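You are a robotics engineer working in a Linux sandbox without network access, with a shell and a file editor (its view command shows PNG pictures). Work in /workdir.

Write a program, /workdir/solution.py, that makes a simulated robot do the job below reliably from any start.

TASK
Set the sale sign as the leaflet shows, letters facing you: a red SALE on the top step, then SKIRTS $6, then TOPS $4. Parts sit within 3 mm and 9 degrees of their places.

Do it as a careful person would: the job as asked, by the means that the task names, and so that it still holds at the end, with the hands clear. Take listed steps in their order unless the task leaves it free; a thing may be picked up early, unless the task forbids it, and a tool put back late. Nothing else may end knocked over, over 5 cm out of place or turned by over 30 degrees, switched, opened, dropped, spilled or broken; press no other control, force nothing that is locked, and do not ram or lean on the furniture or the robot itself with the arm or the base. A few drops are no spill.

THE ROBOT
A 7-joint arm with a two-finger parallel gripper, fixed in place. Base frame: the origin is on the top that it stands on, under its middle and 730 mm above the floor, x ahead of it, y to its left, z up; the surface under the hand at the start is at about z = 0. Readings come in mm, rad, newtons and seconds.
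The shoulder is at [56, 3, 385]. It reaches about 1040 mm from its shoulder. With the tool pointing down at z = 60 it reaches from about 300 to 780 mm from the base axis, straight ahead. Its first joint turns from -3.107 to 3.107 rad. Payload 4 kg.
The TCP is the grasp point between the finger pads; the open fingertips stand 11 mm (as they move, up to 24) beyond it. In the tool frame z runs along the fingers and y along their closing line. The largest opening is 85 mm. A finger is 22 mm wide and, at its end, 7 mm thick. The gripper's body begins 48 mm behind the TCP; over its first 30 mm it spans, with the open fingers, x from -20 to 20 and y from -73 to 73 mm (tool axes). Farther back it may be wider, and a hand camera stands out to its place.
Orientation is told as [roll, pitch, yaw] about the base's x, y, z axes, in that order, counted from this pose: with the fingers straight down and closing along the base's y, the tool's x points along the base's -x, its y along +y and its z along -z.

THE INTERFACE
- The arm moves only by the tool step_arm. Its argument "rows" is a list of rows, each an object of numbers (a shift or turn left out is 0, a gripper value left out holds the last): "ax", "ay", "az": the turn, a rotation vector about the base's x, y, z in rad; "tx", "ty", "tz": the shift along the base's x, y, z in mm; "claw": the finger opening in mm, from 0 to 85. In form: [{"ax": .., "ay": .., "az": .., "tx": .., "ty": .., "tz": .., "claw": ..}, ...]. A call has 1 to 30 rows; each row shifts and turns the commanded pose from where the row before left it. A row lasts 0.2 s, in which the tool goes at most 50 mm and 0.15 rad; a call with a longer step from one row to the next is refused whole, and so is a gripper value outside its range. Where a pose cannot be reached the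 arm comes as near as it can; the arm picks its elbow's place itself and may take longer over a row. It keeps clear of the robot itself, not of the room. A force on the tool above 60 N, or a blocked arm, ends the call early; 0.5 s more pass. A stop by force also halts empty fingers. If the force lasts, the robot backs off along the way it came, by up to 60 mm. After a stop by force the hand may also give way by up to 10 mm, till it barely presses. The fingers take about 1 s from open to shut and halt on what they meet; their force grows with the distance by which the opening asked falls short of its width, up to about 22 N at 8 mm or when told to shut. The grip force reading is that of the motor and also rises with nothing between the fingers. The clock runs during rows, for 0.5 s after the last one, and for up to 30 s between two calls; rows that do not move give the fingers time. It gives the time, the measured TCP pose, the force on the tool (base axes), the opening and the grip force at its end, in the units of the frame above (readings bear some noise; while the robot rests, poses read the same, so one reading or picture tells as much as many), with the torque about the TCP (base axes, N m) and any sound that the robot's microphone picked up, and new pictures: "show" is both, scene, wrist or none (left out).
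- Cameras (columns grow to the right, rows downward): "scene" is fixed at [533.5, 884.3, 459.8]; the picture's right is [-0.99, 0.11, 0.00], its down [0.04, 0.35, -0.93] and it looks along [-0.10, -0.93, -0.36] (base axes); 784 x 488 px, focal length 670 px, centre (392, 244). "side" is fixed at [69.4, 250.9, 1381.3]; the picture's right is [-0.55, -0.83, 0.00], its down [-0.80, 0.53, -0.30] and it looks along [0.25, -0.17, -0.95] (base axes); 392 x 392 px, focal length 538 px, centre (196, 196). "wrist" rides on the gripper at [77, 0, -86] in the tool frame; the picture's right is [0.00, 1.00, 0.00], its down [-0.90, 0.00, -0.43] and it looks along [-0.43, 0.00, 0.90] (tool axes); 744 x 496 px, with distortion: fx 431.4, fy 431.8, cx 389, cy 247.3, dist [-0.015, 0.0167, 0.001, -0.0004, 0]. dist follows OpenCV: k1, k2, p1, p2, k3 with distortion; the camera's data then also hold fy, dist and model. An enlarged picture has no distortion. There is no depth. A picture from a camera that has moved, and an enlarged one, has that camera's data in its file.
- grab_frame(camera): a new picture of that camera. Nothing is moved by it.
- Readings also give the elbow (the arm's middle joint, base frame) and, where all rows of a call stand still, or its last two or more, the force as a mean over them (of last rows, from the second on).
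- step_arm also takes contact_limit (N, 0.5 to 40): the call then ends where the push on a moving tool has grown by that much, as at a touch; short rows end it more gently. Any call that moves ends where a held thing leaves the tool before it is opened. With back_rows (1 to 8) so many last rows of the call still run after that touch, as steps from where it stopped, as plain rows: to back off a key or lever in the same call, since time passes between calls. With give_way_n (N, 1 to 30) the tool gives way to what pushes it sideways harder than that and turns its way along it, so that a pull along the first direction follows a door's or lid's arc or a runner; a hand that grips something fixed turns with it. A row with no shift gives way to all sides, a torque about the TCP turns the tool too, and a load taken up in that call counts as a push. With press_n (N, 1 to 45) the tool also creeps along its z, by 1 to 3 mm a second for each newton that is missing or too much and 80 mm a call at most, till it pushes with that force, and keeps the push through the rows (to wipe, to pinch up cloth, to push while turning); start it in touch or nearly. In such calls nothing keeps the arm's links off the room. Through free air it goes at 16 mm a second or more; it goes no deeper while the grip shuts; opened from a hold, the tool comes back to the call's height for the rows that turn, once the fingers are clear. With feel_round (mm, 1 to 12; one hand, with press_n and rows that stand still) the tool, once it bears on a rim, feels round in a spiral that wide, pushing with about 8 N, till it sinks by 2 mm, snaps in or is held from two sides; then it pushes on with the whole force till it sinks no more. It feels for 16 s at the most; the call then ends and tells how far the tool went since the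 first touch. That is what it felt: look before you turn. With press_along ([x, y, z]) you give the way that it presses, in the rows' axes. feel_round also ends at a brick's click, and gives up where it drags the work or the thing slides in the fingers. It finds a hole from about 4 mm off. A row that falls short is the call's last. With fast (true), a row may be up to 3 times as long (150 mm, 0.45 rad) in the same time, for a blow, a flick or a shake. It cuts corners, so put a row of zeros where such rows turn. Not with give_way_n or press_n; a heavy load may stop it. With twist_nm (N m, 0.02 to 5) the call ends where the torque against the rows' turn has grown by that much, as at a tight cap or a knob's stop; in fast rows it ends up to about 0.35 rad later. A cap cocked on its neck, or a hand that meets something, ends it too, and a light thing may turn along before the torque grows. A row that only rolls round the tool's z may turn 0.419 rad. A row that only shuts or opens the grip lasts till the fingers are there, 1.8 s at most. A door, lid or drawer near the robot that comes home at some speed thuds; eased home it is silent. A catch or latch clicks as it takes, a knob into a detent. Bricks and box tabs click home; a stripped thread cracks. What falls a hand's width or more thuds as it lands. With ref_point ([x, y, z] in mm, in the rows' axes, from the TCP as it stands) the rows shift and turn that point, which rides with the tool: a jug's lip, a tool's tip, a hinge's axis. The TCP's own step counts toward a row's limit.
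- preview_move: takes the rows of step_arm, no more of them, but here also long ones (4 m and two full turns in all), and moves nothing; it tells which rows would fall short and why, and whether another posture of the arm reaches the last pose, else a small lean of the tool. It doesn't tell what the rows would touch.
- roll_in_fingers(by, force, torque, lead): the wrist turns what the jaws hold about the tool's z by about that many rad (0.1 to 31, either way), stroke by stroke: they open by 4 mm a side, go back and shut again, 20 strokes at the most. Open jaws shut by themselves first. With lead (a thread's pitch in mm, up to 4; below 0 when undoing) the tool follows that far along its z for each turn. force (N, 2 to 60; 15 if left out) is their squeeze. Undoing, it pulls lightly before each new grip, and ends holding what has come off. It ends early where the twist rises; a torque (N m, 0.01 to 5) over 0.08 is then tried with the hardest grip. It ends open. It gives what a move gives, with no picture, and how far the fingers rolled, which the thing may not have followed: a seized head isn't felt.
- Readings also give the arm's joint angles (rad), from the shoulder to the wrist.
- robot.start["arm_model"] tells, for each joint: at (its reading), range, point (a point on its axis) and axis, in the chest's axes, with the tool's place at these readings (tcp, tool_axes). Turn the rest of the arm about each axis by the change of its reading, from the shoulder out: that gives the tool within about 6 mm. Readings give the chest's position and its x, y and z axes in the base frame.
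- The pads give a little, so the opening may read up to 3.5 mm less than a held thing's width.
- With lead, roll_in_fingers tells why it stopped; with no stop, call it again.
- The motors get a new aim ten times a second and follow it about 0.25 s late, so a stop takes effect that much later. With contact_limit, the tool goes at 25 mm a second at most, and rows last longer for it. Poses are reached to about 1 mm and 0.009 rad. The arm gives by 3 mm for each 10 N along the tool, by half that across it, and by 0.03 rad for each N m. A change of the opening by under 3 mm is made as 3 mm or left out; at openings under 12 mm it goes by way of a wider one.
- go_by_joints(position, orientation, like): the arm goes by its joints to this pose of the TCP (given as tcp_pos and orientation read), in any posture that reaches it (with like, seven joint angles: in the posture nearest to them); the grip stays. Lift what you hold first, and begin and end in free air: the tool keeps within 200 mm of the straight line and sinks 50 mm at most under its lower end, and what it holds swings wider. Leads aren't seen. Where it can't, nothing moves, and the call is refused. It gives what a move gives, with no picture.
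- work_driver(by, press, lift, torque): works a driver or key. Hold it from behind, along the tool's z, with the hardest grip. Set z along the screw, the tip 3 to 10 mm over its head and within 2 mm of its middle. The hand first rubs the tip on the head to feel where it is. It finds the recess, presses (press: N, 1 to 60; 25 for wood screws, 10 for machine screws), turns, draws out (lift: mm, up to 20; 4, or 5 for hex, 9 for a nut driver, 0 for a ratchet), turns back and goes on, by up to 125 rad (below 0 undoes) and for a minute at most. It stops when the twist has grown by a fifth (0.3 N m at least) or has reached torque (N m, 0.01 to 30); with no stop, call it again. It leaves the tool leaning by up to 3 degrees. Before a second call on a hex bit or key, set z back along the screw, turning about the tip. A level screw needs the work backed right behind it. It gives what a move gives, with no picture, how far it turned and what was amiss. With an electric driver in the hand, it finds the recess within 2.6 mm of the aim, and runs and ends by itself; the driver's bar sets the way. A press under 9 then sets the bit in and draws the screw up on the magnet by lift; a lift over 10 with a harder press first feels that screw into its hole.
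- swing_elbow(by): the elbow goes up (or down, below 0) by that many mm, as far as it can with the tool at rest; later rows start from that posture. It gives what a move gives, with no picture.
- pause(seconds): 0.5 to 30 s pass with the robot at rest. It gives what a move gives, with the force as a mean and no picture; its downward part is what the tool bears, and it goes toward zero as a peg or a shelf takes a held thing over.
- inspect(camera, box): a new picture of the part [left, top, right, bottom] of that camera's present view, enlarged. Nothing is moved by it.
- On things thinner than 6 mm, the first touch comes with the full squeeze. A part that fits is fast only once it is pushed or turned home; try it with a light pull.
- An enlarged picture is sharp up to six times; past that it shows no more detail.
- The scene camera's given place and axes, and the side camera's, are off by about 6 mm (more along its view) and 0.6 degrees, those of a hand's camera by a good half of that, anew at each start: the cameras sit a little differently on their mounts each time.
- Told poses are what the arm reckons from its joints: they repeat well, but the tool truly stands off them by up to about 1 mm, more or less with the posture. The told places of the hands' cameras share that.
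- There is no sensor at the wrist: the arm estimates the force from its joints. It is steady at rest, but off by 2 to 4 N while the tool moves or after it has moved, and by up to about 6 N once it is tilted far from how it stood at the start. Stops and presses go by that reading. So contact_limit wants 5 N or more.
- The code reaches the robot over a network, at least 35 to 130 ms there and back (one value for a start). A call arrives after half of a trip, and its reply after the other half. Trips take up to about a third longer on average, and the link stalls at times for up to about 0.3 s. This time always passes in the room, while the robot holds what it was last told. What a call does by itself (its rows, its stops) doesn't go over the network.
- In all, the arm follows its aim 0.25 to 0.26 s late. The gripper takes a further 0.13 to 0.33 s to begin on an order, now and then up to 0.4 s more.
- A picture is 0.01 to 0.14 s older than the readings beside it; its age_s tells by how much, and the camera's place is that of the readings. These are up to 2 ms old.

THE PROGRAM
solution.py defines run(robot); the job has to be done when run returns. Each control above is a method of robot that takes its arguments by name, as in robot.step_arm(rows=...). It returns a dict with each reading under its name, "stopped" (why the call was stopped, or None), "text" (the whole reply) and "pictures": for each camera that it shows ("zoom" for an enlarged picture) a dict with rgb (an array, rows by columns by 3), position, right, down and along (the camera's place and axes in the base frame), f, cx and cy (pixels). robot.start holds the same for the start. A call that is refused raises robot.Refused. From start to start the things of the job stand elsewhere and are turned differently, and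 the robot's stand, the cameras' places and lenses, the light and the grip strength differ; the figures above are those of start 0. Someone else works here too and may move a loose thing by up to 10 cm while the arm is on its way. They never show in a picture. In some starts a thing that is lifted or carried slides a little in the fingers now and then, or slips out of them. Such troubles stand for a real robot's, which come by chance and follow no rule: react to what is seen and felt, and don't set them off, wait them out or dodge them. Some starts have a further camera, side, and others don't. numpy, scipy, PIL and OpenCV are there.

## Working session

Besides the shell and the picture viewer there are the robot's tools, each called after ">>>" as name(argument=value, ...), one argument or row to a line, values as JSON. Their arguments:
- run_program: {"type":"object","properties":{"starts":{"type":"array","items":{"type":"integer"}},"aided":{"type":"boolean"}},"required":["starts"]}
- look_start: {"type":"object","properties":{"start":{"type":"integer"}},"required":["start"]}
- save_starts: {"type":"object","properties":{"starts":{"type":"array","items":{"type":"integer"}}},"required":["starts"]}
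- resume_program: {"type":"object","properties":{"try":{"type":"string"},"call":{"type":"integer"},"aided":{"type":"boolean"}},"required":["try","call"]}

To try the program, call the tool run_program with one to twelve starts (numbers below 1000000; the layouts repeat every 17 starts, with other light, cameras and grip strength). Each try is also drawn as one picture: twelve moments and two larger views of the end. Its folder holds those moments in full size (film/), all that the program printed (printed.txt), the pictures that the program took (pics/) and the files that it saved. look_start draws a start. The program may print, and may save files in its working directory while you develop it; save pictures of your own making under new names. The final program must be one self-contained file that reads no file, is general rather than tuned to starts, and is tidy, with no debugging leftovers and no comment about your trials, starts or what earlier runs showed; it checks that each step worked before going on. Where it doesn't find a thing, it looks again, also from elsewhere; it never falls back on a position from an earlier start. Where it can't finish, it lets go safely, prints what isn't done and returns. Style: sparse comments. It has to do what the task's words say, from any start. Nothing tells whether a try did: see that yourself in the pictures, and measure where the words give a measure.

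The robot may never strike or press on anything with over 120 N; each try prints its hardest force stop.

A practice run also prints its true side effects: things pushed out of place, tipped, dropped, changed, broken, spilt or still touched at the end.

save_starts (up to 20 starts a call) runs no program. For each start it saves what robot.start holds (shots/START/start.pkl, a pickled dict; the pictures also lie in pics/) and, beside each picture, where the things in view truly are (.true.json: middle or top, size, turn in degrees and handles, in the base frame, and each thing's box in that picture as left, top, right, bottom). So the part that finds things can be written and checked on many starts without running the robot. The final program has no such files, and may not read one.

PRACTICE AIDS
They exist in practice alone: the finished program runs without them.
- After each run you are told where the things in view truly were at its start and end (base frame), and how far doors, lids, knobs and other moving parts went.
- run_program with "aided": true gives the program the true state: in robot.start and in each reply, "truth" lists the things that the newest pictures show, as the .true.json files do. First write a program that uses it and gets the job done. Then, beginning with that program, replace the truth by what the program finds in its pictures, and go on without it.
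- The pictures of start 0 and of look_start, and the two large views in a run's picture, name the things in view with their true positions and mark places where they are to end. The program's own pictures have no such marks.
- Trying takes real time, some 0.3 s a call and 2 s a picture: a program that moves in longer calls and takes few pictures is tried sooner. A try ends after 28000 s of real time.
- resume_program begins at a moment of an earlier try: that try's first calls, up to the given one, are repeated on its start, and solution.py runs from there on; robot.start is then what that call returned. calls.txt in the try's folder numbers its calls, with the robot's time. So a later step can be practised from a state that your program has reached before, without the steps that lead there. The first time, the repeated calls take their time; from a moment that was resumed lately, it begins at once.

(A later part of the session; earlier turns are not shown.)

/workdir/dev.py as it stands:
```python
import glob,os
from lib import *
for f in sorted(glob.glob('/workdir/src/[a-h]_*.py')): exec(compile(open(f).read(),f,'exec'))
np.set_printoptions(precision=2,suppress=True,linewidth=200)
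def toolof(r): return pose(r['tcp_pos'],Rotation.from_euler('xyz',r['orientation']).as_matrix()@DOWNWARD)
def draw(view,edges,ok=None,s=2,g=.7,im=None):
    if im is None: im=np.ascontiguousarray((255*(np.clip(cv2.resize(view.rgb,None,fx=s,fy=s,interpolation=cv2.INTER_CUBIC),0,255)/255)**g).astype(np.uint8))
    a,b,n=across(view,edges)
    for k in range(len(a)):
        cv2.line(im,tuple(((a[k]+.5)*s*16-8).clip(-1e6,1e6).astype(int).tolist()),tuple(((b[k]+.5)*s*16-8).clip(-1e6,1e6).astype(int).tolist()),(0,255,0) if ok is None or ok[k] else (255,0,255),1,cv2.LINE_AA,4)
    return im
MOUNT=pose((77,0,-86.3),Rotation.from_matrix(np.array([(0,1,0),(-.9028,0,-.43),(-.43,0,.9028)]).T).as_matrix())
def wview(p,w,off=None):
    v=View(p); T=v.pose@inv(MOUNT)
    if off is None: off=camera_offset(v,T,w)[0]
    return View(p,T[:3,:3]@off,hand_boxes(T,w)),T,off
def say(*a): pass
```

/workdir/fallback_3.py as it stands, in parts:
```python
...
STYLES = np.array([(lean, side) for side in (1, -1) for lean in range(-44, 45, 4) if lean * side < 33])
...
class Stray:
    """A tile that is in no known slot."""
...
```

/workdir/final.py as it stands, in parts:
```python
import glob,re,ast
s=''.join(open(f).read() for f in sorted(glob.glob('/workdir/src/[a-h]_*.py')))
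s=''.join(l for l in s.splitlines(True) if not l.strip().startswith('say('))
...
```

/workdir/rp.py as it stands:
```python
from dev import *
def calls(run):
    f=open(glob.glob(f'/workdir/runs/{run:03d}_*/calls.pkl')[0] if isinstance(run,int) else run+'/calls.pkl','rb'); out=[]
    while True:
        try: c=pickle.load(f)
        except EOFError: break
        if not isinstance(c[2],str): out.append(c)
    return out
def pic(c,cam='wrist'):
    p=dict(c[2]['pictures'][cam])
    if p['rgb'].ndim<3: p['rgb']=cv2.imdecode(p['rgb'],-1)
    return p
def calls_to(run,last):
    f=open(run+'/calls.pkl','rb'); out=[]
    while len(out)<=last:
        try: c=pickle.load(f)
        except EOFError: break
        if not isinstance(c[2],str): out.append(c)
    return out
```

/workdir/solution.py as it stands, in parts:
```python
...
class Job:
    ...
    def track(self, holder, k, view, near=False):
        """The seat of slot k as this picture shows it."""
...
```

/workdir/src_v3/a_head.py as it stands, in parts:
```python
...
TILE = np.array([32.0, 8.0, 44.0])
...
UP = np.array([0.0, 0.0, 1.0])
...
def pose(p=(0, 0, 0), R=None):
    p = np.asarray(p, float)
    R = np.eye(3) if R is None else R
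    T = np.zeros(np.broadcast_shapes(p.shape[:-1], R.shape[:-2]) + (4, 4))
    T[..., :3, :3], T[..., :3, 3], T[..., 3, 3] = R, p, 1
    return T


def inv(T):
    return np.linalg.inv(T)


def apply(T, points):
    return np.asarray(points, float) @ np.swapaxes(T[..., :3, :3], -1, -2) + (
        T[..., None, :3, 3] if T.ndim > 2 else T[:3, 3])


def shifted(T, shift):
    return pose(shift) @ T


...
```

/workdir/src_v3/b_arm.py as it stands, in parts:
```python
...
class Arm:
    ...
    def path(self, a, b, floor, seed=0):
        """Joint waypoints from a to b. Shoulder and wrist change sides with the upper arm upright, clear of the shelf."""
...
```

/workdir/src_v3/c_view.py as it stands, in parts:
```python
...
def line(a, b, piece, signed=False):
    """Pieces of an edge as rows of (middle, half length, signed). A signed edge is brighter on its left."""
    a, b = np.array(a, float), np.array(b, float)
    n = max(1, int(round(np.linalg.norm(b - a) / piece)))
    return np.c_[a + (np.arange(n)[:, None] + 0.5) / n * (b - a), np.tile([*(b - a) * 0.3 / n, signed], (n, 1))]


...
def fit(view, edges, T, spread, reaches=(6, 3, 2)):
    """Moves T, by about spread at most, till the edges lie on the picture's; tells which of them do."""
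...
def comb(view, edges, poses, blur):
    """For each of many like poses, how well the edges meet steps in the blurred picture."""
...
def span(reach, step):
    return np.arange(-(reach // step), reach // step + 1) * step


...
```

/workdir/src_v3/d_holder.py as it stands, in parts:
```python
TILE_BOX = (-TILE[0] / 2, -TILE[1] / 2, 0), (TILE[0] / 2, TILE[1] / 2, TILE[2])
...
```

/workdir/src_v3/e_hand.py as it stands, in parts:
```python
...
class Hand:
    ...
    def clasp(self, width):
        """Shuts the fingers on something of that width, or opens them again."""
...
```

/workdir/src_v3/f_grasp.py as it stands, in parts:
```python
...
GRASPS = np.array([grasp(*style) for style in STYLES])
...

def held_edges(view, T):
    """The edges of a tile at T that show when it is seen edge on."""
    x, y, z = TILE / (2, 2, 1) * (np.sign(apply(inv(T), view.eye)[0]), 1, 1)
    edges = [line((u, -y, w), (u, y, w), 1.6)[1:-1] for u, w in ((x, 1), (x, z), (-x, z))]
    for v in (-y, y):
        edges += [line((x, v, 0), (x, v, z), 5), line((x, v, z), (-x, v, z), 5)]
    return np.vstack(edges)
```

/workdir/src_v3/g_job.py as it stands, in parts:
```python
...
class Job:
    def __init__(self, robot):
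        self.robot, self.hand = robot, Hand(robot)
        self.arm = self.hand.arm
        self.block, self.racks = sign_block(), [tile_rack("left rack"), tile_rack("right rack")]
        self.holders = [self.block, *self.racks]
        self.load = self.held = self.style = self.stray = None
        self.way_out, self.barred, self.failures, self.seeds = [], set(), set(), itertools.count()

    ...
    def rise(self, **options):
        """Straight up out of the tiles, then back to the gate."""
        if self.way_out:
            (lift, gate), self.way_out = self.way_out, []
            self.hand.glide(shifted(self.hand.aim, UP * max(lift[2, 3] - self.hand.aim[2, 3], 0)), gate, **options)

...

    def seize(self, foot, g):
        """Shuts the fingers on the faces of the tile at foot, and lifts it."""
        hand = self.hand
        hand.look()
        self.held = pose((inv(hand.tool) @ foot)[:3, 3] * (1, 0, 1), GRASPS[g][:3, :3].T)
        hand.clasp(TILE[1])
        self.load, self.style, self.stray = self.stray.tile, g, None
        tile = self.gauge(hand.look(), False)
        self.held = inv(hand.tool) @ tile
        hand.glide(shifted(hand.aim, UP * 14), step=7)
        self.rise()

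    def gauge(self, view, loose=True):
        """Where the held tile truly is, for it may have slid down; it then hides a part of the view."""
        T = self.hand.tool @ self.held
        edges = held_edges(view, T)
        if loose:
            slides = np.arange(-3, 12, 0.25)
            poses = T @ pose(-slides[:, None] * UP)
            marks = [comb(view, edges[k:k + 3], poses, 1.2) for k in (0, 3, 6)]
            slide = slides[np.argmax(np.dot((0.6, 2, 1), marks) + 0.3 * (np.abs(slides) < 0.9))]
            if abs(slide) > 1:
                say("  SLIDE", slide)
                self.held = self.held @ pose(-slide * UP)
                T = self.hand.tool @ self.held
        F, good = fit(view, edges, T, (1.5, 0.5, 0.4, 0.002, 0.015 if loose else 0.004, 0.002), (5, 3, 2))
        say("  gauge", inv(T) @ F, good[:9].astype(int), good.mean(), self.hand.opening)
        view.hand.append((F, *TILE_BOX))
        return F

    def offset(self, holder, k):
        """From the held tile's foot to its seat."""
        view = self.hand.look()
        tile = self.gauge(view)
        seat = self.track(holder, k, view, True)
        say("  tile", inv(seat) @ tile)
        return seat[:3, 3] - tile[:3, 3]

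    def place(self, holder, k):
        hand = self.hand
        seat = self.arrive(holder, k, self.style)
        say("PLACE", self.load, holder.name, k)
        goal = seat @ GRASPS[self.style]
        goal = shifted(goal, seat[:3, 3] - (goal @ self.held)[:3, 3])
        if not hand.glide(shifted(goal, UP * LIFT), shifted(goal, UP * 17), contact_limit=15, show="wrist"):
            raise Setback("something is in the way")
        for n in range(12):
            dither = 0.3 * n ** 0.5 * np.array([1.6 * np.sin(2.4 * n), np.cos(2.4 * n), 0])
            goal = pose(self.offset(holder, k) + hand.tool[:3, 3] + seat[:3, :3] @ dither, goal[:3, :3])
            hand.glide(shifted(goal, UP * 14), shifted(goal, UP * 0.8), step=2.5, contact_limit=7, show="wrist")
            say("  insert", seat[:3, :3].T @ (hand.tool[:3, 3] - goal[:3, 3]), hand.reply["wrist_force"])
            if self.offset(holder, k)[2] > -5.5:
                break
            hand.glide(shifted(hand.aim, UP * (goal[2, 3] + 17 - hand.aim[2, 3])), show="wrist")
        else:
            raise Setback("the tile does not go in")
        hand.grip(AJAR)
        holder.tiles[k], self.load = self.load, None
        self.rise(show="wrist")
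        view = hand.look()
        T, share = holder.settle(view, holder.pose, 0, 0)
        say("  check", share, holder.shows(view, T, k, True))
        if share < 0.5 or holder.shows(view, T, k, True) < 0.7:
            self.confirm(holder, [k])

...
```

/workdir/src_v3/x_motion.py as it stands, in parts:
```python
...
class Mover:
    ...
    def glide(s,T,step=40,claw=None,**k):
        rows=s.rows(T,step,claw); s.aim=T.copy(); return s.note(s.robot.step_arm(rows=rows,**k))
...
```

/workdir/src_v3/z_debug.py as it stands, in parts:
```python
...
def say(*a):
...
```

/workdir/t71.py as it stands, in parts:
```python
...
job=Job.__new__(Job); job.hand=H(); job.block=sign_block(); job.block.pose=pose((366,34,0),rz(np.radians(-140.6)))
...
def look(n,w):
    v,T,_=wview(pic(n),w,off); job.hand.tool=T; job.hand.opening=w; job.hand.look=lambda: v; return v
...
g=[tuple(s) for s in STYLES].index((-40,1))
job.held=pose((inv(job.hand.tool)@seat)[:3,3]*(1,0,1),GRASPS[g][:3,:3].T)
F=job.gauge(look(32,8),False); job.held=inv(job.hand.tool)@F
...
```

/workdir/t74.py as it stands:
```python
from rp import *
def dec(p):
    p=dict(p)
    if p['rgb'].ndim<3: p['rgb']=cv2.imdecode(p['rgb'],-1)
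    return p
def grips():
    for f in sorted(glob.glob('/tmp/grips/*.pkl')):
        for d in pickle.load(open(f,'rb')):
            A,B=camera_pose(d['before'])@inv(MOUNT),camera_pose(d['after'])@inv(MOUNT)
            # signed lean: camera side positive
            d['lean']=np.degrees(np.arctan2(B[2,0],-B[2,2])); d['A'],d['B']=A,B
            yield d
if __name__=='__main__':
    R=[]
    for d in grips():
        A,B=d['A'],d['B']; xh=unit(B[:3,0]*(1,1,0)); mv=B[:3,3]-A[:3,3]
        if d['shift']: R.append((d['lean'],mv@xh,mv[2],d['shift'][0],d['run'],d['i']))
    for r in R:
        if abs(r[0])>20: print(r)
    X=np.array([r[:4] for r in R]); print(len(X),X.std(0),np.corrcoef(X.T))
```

View /workdir/v/a.png

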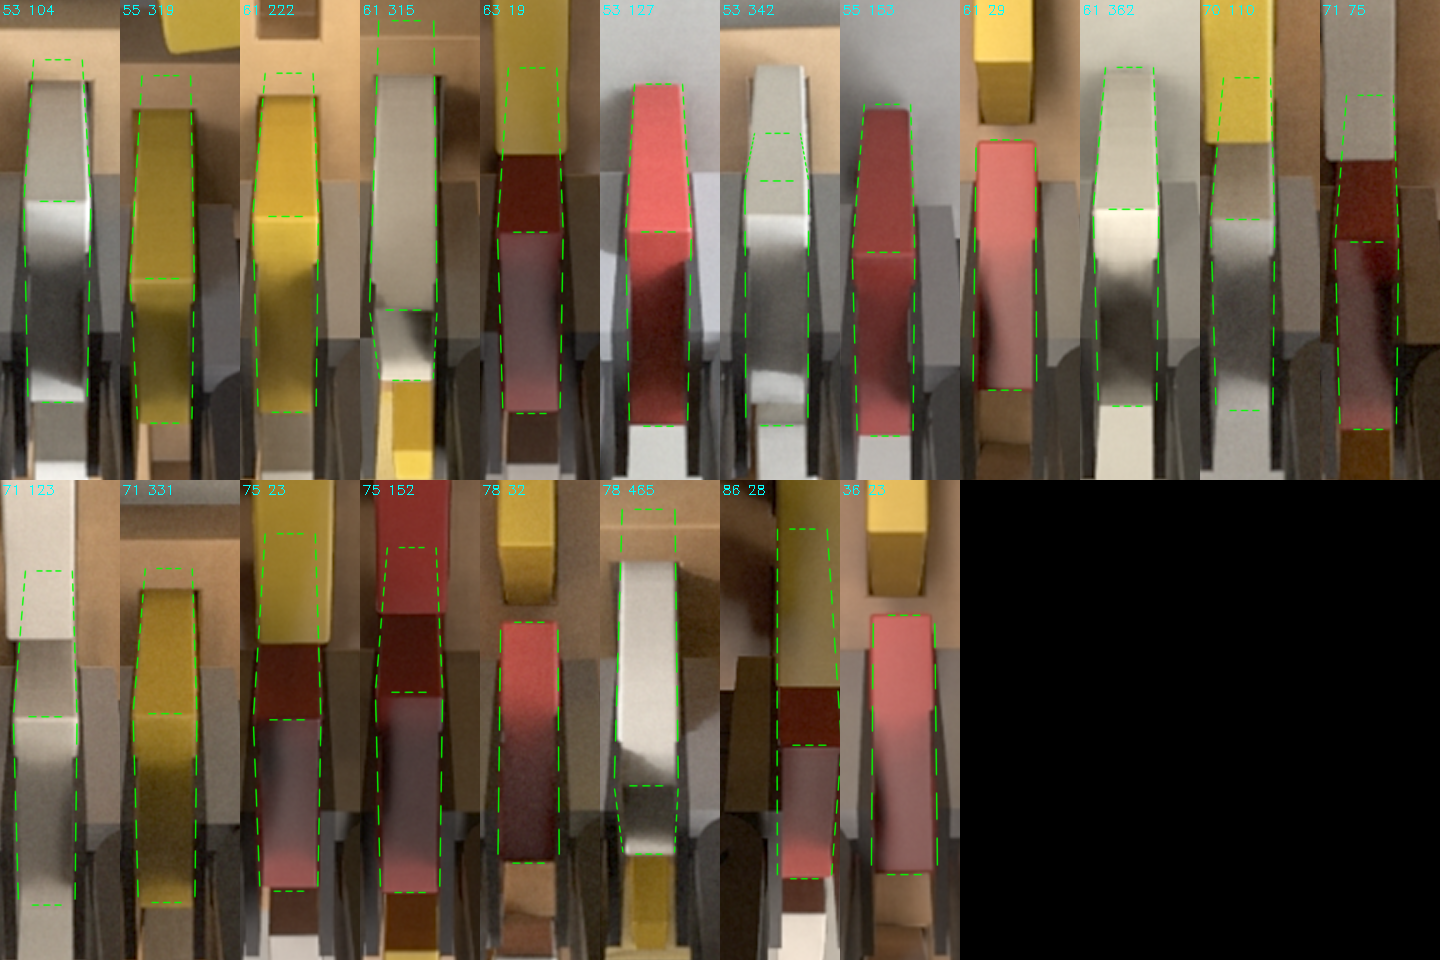

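```bash
cd /workdir && cat ed.py && cat > /tmp/e1.py <<'E'
import sys; sys.path.insert(0,'/workdir')
def sub(f,a,b):
    s=open('/workdir/src/'+f).read(); assert s.count(a)==1,(f,a,s.count(a)); open('/workdir/src/'+f,'w').write(s.replace(a,b))
def between(f,a,b,new):
    s=open('/workdir/src/'+f).read(); i=s.index(a); j=s.index(b,i) if b else len(s); open('/workdir/src/'+f,'w').write(s[:i]+new+s[j:])
between('f_grasp.py','def held_edges',None,'''def held_edges(view, T):
    """The edges of a tile at T that show when it is seen edge on: the short ones, the foot's last, and the long ones."""
    eye = apply(inv(T), view.eye)[0]
    x, y, z = TILE / (2, 2, 1) * (np.sign(eye), 1, 1)
    corners = [(-x, z), (x, z), (x, 1)][:3 if abs(eye) > abs(x) + 2 else 2]
    ends = [line((u, -y, w), (u, y, w), 1.6)[1:-1] for u, w in corners]
    sides = [line((a, v, b), (c, v, d), 5) for v in (-y, y) for (a, b), (c, d) in zip(corners, corners[1:])]
    return ends, sides


''')
between('g_job.py','    def seize(','    def offset(','''    def seize(self, foot, g):
        """Shuts the fingers on the faces of the tile at foot, finds it between them and lifts it."""
        hand = self.hand
        hand.clasp(TILE[1])
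        self.load, self.style, self.stray = self.stray.tile, g, None
        view = hand.look()
        T = hand.tool @ pose((inv(hand.tool) @ foot)[:3, 3] * (1, 0, 1), GRASPS[g][:3, :3].T)
        ends, sides = held_edges(view, T)
        shifts = span(3.5, 0.2)
        poses = T @ pose(shifts[:, None] * (1, 0, 0))
        marks = comb(view, np.vstack(ends[:2]), poses, 1.2) + 0.15 * np.exp(-shifts ** 2 / 4)
        F, good = fit(view, np.vstack(ends[:2] + sides), poses[marks.argmax()], (1.5, 0.5, 0.4, 0.002, 0.004, 0.002), (3, 2))
        say("  gauge", inv(T) @ F, good[:6].astype(int), good.mean(), hand.opening)
        self.held, self.slide = inv(hand.tool) @ F, 0.0
        hand.glide(shifted(hand.aim, UP * 14), step=7)
        self.rise()

    def gauge(self, view):
        """Where the held tile truly is, for it may have slid down; it then hides a part of the view."""
        T = self.hand.tool @ self.held
        ends, sides = held_edges(view, T)
        slides = np.arange(-3, self.slide + 12, 0.25)
        poses = T @ pose(-slides[:, None] * UP)
        marks = sum(weight * comb(view, end, poses, 1.2) for weight, end in zip((1, 2, 0.6), ends))
        slide = slides[np.argmax(marks + 0.3 * (np.abs(slides - self.slide) < 0.9))]
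        if abs(slide - self.slide) > 1:
            say("  SLIDE", slide)
            self.slide = slide
        T = T @ pose(-self.slide * UP)
        F, good = fit(view, np.vstack(ends + sides), T, (1.5, 0.5, 0.4, 0.002, 0.015, 0.002), (5, 3, 2))
        say("  gauge", inv(T) @ F, good[:9].astype(int), good.mean(), self.hand.opening)
        view.hand.append((F, *TILE_BOX))
        return F

''')
sub('g_job.py','seat[:3, 3] - (goal @ self.held)[:3, 3])','seat[:3, 3] - (goal @ self.held)[:3, 3] + UP * self.slide)')
sub('g_job.py','if self.offset(holder, k)[2] > -5.5:','if max(-self.offset(holder, k)[2], hand.tool[2, 3] - goal[2, 3]) < 5.5:')
sub('g_job.py','self.load = self.held = self.style = self.stray = None','self.load = self.held = self.slide = self.style = self.stray = None')
E
tail -c 300 src/f_grasp.py | cat -A | tail -5; python /tmp/e1.py; cat final.py; grep -n "held_edges\|self.held" src/*.py
```

```text
def sub(f,a,b,n=1):
    f='/workdir/src/'+f; s=open(f).read(); assert s.count(a)>=1,(f,a); open(f,'w').write(s.replace(a,b) if n==0 else s.replace(a,b,n))
def between(f,a,b,new):
    f='/workdir/src/'+f; s=open(f).read(); i=s.index(a); j=s.index(b,i) if b else len(s); open(f,'w').write(s[:i]+new+s[j:])
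    x, y, z = TILE / (2, 2, 1) * (np.sign(apply(inv(T), view.eye)[0]), 1, 1)$
    edges = [line((u, -y, w), (u, y, w), 1.6)[1:-1] for u, w in ((x, 1), (x, z), (-x, z))]$
    for v in (-y, y):$
        edges += [line((x, v, 0), (x, v, z), 5), line((x, v, z), (-x, v, z), 5)]$
    return np.vstack(edges)$
import glob,re,ast
s=''.join(open(f).read() for f in sorted(glob.glob('/workdir/src/[a-h]_*.py')))
s=''.join(l for l in s.splitlines(True) if not l.strip().startswith('say('))
s=s.replace('watch(robot)','robot')
s=s.replace('F, good = fit(view, edges, T, (1.5, 0.5, 0.4, 0.002, 0.015 if loose else 0.004, 0.002), (5, 3, 2))','F, _ = fit(view, edges, T, (1.5, 0.5, 0.4, 0.002, 0.015 if loose else 0.004, 0.002), (5, 3, 2))')
s=re.sub(r'\n{4,}','\n\n\n',s)
ast.parse(s)
assert not re.search(r'\b(say|dump|watch)\(',s)
open('/workdir/solution.py','w').write(s)
print(len(s.splitlines()),'lines')
src/f_grasp.py:38:def held_edges(view, T):
src/g_job.py:21:        self.load = self.held = self.slide = self.style = self.stray = None
src/g_job.py:199:        ends, sides = held_edges(view, T)
src/g_job.py:205:        self.held, self.slide = inv(hand.tool) @ F, 0.0
src/g_job.py:211:        T = self.hand.tool @ self.held
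src/g_job.py:212:        ends, sides = held_edges(view, T)
src/g_job.py:239:        goal = shifted(goal, seat[:3, 3] - (goal @ self.held)[:3, 3] + UP * self.slide)
```

```bash
cd /workdir && python - <<'E'
s=open('final.py').read()
i=s.index("s=s.replace('F, good"); j=s.index('\n',i)
open('final.py','w').write(s[:i]+"s=s.replace('F, good = fit(','F, _ = fit(')"+s[j:])
E
cat > t76.py <<'E'
from t74 import *
import dev, importlib.util
spec=importlib.util.spec_from_file_location('old','/workdir/fallback_3.py'); old=importlib.util.module_from_spec(spec); spec.loader.exec_module(old)
class H:
    def clasp(s,w): pass
    def glide(s,*a,**k): pass
def mk(J):
    j=J.__new__(J); j.hand=H(); j.way_out=[]; j.hand.aim=np.eye(4); return j
def look(j,p,w,off):
    v,T,_=wview(dec(p),w,off); j.hand.tool=T; j.hand.opening=w; j.hand.look=lambda: v; return v
n=0; D=[]
for d in grips():
    if abs(d['B'][2,1])>0.05: continue
    lean=-4*round(d['lean']/4)
    if (lean,1) not in [tuple(s) for s in STYLES]: continue
    g=[tuple(s) for s in STYLES].index((lean,1)); N=d['B']@inv(GRASPS[g])
    res=[]
    for J in (Job,old.Job):
        j=mk(J); look(j,d['after'],d['w'],d['off']); j.stray=Stray(('a','b'),None); j.seize(N,g); r=[]
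        for p,w,k in d['later']:
            F=j.gauge(look(j,p,w,d['off'])); r.append((GRASPS[g]@inv(j.hand.tool)@F)[:3,3])
        res.append(np.array(r).reshape(-1,3))
    n+=1
    if len(res[0]):
        diff=np.abs(res[0]-res[1]).max(0); D.append(diff)
        if diff.max()>0.7 or np.abs(res[0][:,2]).max()>1.3:
            print(d['run'][5:],d['i'],lean,'new x',res[0][:8,0],'z',res[0][:8,2],'| old x',res[1][:8,0],'z',res[1][:8,2])
print(n,np.percentile(D,[50,90,99],axis=0))
E
time python t76.py
```

```text
015_start43 423 0 new x [-0.57 -0.52 -0.49 -0.58  0.05 -0.3  -0.4  -0.27] z [ 0.14 -0.07 -0.04  0.13  0.07 -0.05 -0.09 -0.04] | old x [-0.58 -0.49 -0.46 -0.54  0.1  -0.25 -0.33 -0.83] z [ 0.14 -0.02  0.01  0.19  0.11 -0.   -0.04  3.08]
015_start61 222 0 new x [1.18 0.19 1.02] z [-5.2  -5.05 -5.17] | old x [ 0.74 -0.6   0.58] z [-6.23 -6.18 -6.2 ]
018_start43 330 0 new x [1.31 1.15 0.4 ] z [-0.12 -0.14 -0.08] | old x [-0.06 -0.03  0.31] z [ 0.02  0.02 -0.01]
018_start53 127 0 new x [-2.43 -2.41 -1.75] z [-0.02 -0.01 -0.03] | old x [-1.58 -1.36 -0.92] z [1.71 1.68 1.63]
018_start53 342 -20 new x [-1.19 -1.33 -1.26 -1.33 -1.34 -1.32 -1.39 -1.35] z [-6.18 -6.16 -6.14 -6.16 -6.17 -6.16 -6.17 -6.17] | old x [1.16 1.27 1.07 1.18 1.07 1.09 1.12 1.27] z [-11.26 -11.25 -11.24 -11.23 -11.23 -11.25 -11.26 -11.27]
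018_start55 23 8 new x [-1.62 -1.53 -0.91 -1.53 -1.21] z [-4.57 -4.45 -4.31 -4.46 -4.37] | old x [-1.58 -1.49 -0.82 -1.49 -1.15] z [-4.54 -4.42 -4.28 -4.42 -4.33]
018_start55 153 0 new x [0.04 0.21 0.09] z [-2.56 -2.54 -2.57] | old x [0.02 0.18 0.07] z [-2.58 -2.56 -2.6 ]
018_start55 311 0 new x [-1.04 -1.54 -1.19] z [ 1.58  0.34 -1.85] | old x [-1.02 -1.49 -0.64] z [ 1.62  0.38 -1.38]
018_start55 361 0 new x [-0.79 -0.86 -0.79] z [-1.71 -1.73 -1.73] | old x [-0.76 -0.85 -0.78] z [-1.69 -1.71 -1.71]
018_start61 29 -40 new x [1.16 1.08 1.52] z [-0.09 -0.11 -0.03] | old x [-2.03 -1.59 -1.62] z [0.   0.01 0.01]
018_start61 146 0 new x [-0.37 -0.37  0.7 ] z [-5.23 -5.14 -5.22] | old x [-0.05  0.27  0.76] z [-4.75 -4.57 -4.64]
018_start61 362 0 new x [2.09 1.88 1.89 1.9  1.87 1.95 1.9  1.97] z [-0.14 -0.13 -0.13 -0.13 -0.13 -0.13 -0.12 -0.12] | old x [0.48 0.47 0.48 0.46 0.48 0.46 0.49 0.49] z [-1.47 -1.43 -1.44 -1.43 -1.43 -1.43 -1.42 -1.41]
023_start70 159 0 new x [-0.78 -0.73 -0.61] z [-3.35 -3.43 -3.29] | old x [-0.77 -0.72 -0.61] z [-3.34 -3.42 -3.27]
023_start70 441 0 new x [-1.   -0.87 -0.47] z [-4.89 -4.93 -4.96] | old x [-0.97 -0.85 -0.47] z [-4.85 -4.89 -4.94]
023_start74 292 0 new x [-0.15  0.04  0.4 ] z [-4.88 -4.9  -4.83] | old x [-0.43 -0.39  0.15] z [-5.33 -5.34 -5.36]
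023_start75 576 16 new x [-0.45 -0.45 -0.81 -0.42 -0.74] z [-0.08 -0.06 -0.02 -0.06 -0.12] | old x [-0.46 -0.43 -0.79  0.33 -0.08] z [-0.1  -0.09 -0.09  1.16  1.13]
023_start78 32 -40 new x [0.98 0.98 0.98 0.99 1.  ] z [-0.1  -0.08 -0.08 -0.07 -0.07] | old x [-1.82 -1.86 -1.84 -1.88 -1.9 ] z [ 0.01  0.    0.   -0.01  0.  ]
023_start78 52 12 new x [0.79 0.69 0.59] z [-0.22 -0.12  2.16] | old x [0.75 0.67 0.58] z [-0.25 -0.14  2.14]
024_start73 43 4 new x [-0.43 -0.06  0.19] z [-1.79 -1.83 -1.7 ] | old x [-0.43 -0.02  0.22] z [-1.76 -1.79 -1.69]
283 [[0.03 0.01 0.03]
 [0.32 0.07 0.1 ]
 [2.66 0.27 2.1 ]]
real	1m56.720s
user	1m56.390s
sys	0m14.861s
```

```bash
cd /workdir && python - <<'E'
s=open('t71.py').read()
i=s.index("job.held=pose"); 
s=s[:i]+'''job.hand.clasp=lambda w:None; job.hand.glide=lambda *a,**k:None; job.way_out=[]; job.hand.aim=np.eye(4); job.stray=Stray(1,None)
look(32,8); job.seize(seat,g)
v=look(39,8); job.gauge(v); job.track(job.block,0,v)
for n in (40,42,43,44):
    print('--',n); v=look(n,8); print(job.offset(job.block,0))
'''
open('t77.py','w').write(s)
E
python t77.py; python final.py && python -c "import solution" && python -m pyflakes solution.py 2>&1 | head; awk 'length>130' solution.py | wc -l
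```

```text
off [-4.63 -0.71  1.41]
  track right rack [-2.09 1.43 -1.51 | 0.2 0.4 0.5] 0.97 False
  track right rack [-1.03 -0.46 -1.09 | 0.2 0.4 0.1] 0.98 True
  gauge [1.23 0.12 -0.08 | -0.0 0.0 0.0] [1 1 1 1 1 1] 0.61 8
  gauge [0.07 0.19 -0.02 | -0.0 0.0 0.0] [1 1 1 1 1 1 0 1 1] 0.61 8
  track block [-1.16 1.09 -1.89 | 0.2 0.2 0.4] 0.98 False
-- 40
  gauge [0.05 0.29 -0.04 | -0.0 0.0 0.0] [1 1 1 1 1 1 1 1 1] 0.61 8
  track block [0.21 0.27 -1.35 | 0.2 0.2 -0.0] 0.96 True
  tile [1.83 0.44 16.13 | 0.1 0.3 -0.3]
[  1.12   1.51 -16.13]
-- 42
  SLIDE -2.50
  gauge [-0.17 0.12 -0.05 | -0.0 -0.0 -0.0] [0 0 0 1 1 1 1 0 0] 0.44 8
  track block [-0.46 0.18 -1.26 | 0.2 0.1 0.0] 0.96 True
  tile [2.52 0.28 13.48 | 0.1 0.2 -0.4]
[  1.75   1.83 -13.48]
-- 43
  gauge [0.21 -0.14 -0.00 | 0.0 0.0 0.0] [0 0 0 1 1 1 0 1 0] 0.39 8
  track block [0.43 -0.29 -1.50 | 0.2 0.1 -0.1] 0.96 True
  tile [2.42 -0.09 19.60 | 0.1 0.4 -0.3]
[  1.92   1.47 -19.6 ]
-- 44
  gauge [0.27 -0.18 -0.01 | 0.0 0.1 0.0] [0 0 0 1 1 1 0 1 0] 0.44 8
  track block [-0.54 0.29 -1.39 | 0.2 0.2 0.0] 0.95 True
  tile [3.55 -0.83 13.35 | -0.2 -0.3 0.2]
[  3.26   1.63 -13.35]
1497 lines
python3.13: No module named pyflakes
1
```

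```bash
cd /workdir && awk 'length>122 {print FILENAME": "FNR": "length": "$0}' solution.py
```

```text
solution.py: 551: 123:         edges = edges[view.frames(view.pixels(edges[:, :3])) & view.sees(edges[:, :3] + 2 * unit(view.eye - edges[:, :3]))]
solution.py: 749: 133:         cost = ray[:, 2] / 100 + 3 * (1 + R[:, 2, 2]) + 30 * np.maximum.reduce([np.abs(x) - 0.78, -0.53 - y, y - 0.08, 0 * x]).max(1)
solution.py: 976: 123:         readings.append((max(marks, default=0.6) + 0.01 * turned[2, 2] + as_left * (0.15 if stray.read else 0.03), turned))
solution.py: 1023: 123:                 clear = (apply(lying, finger_points(TILE[a]))[..., 2].min(1) > 1) & (apply(lying, BODY)[..., 2].min(1) > 5)
solution.py: 1157: 125:         (cost, g), (rack, j) = min(zip(self.routes([self.rooms(*slot) for slot in sources], k), sources), key=lambda r: r[0])
solution.py: 1172: 125:         slots = [(choose(room, onward)[0] - min(room[self.style], 18), slot) for room, slot in slots if room[self.style] > 0]
```

```bash
cd /workdir && python - <<'E'
from ed import *
sub('e_hand.py','''        cost = ray[:, 2] / 100 + 3 * (1 + R[:, 2, 2]) + 30 * np.maximum.reduce([np.abs(x) - 0.78, -0.53 - y, y - 0.08, 0 * x]).max(1)
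''','''        outside = np.maximum.reduce([np.abs(x) - 0.78, -0.53 - y, y - 0.08, 0 * x]).max(1)
        cost = ray[:, 2] / 100 + 3 * (1 + R[:, 2, 2]) + 30 * outside
''')
E
python final.py && python -c "import solution"
```

```text
1498 lines
```

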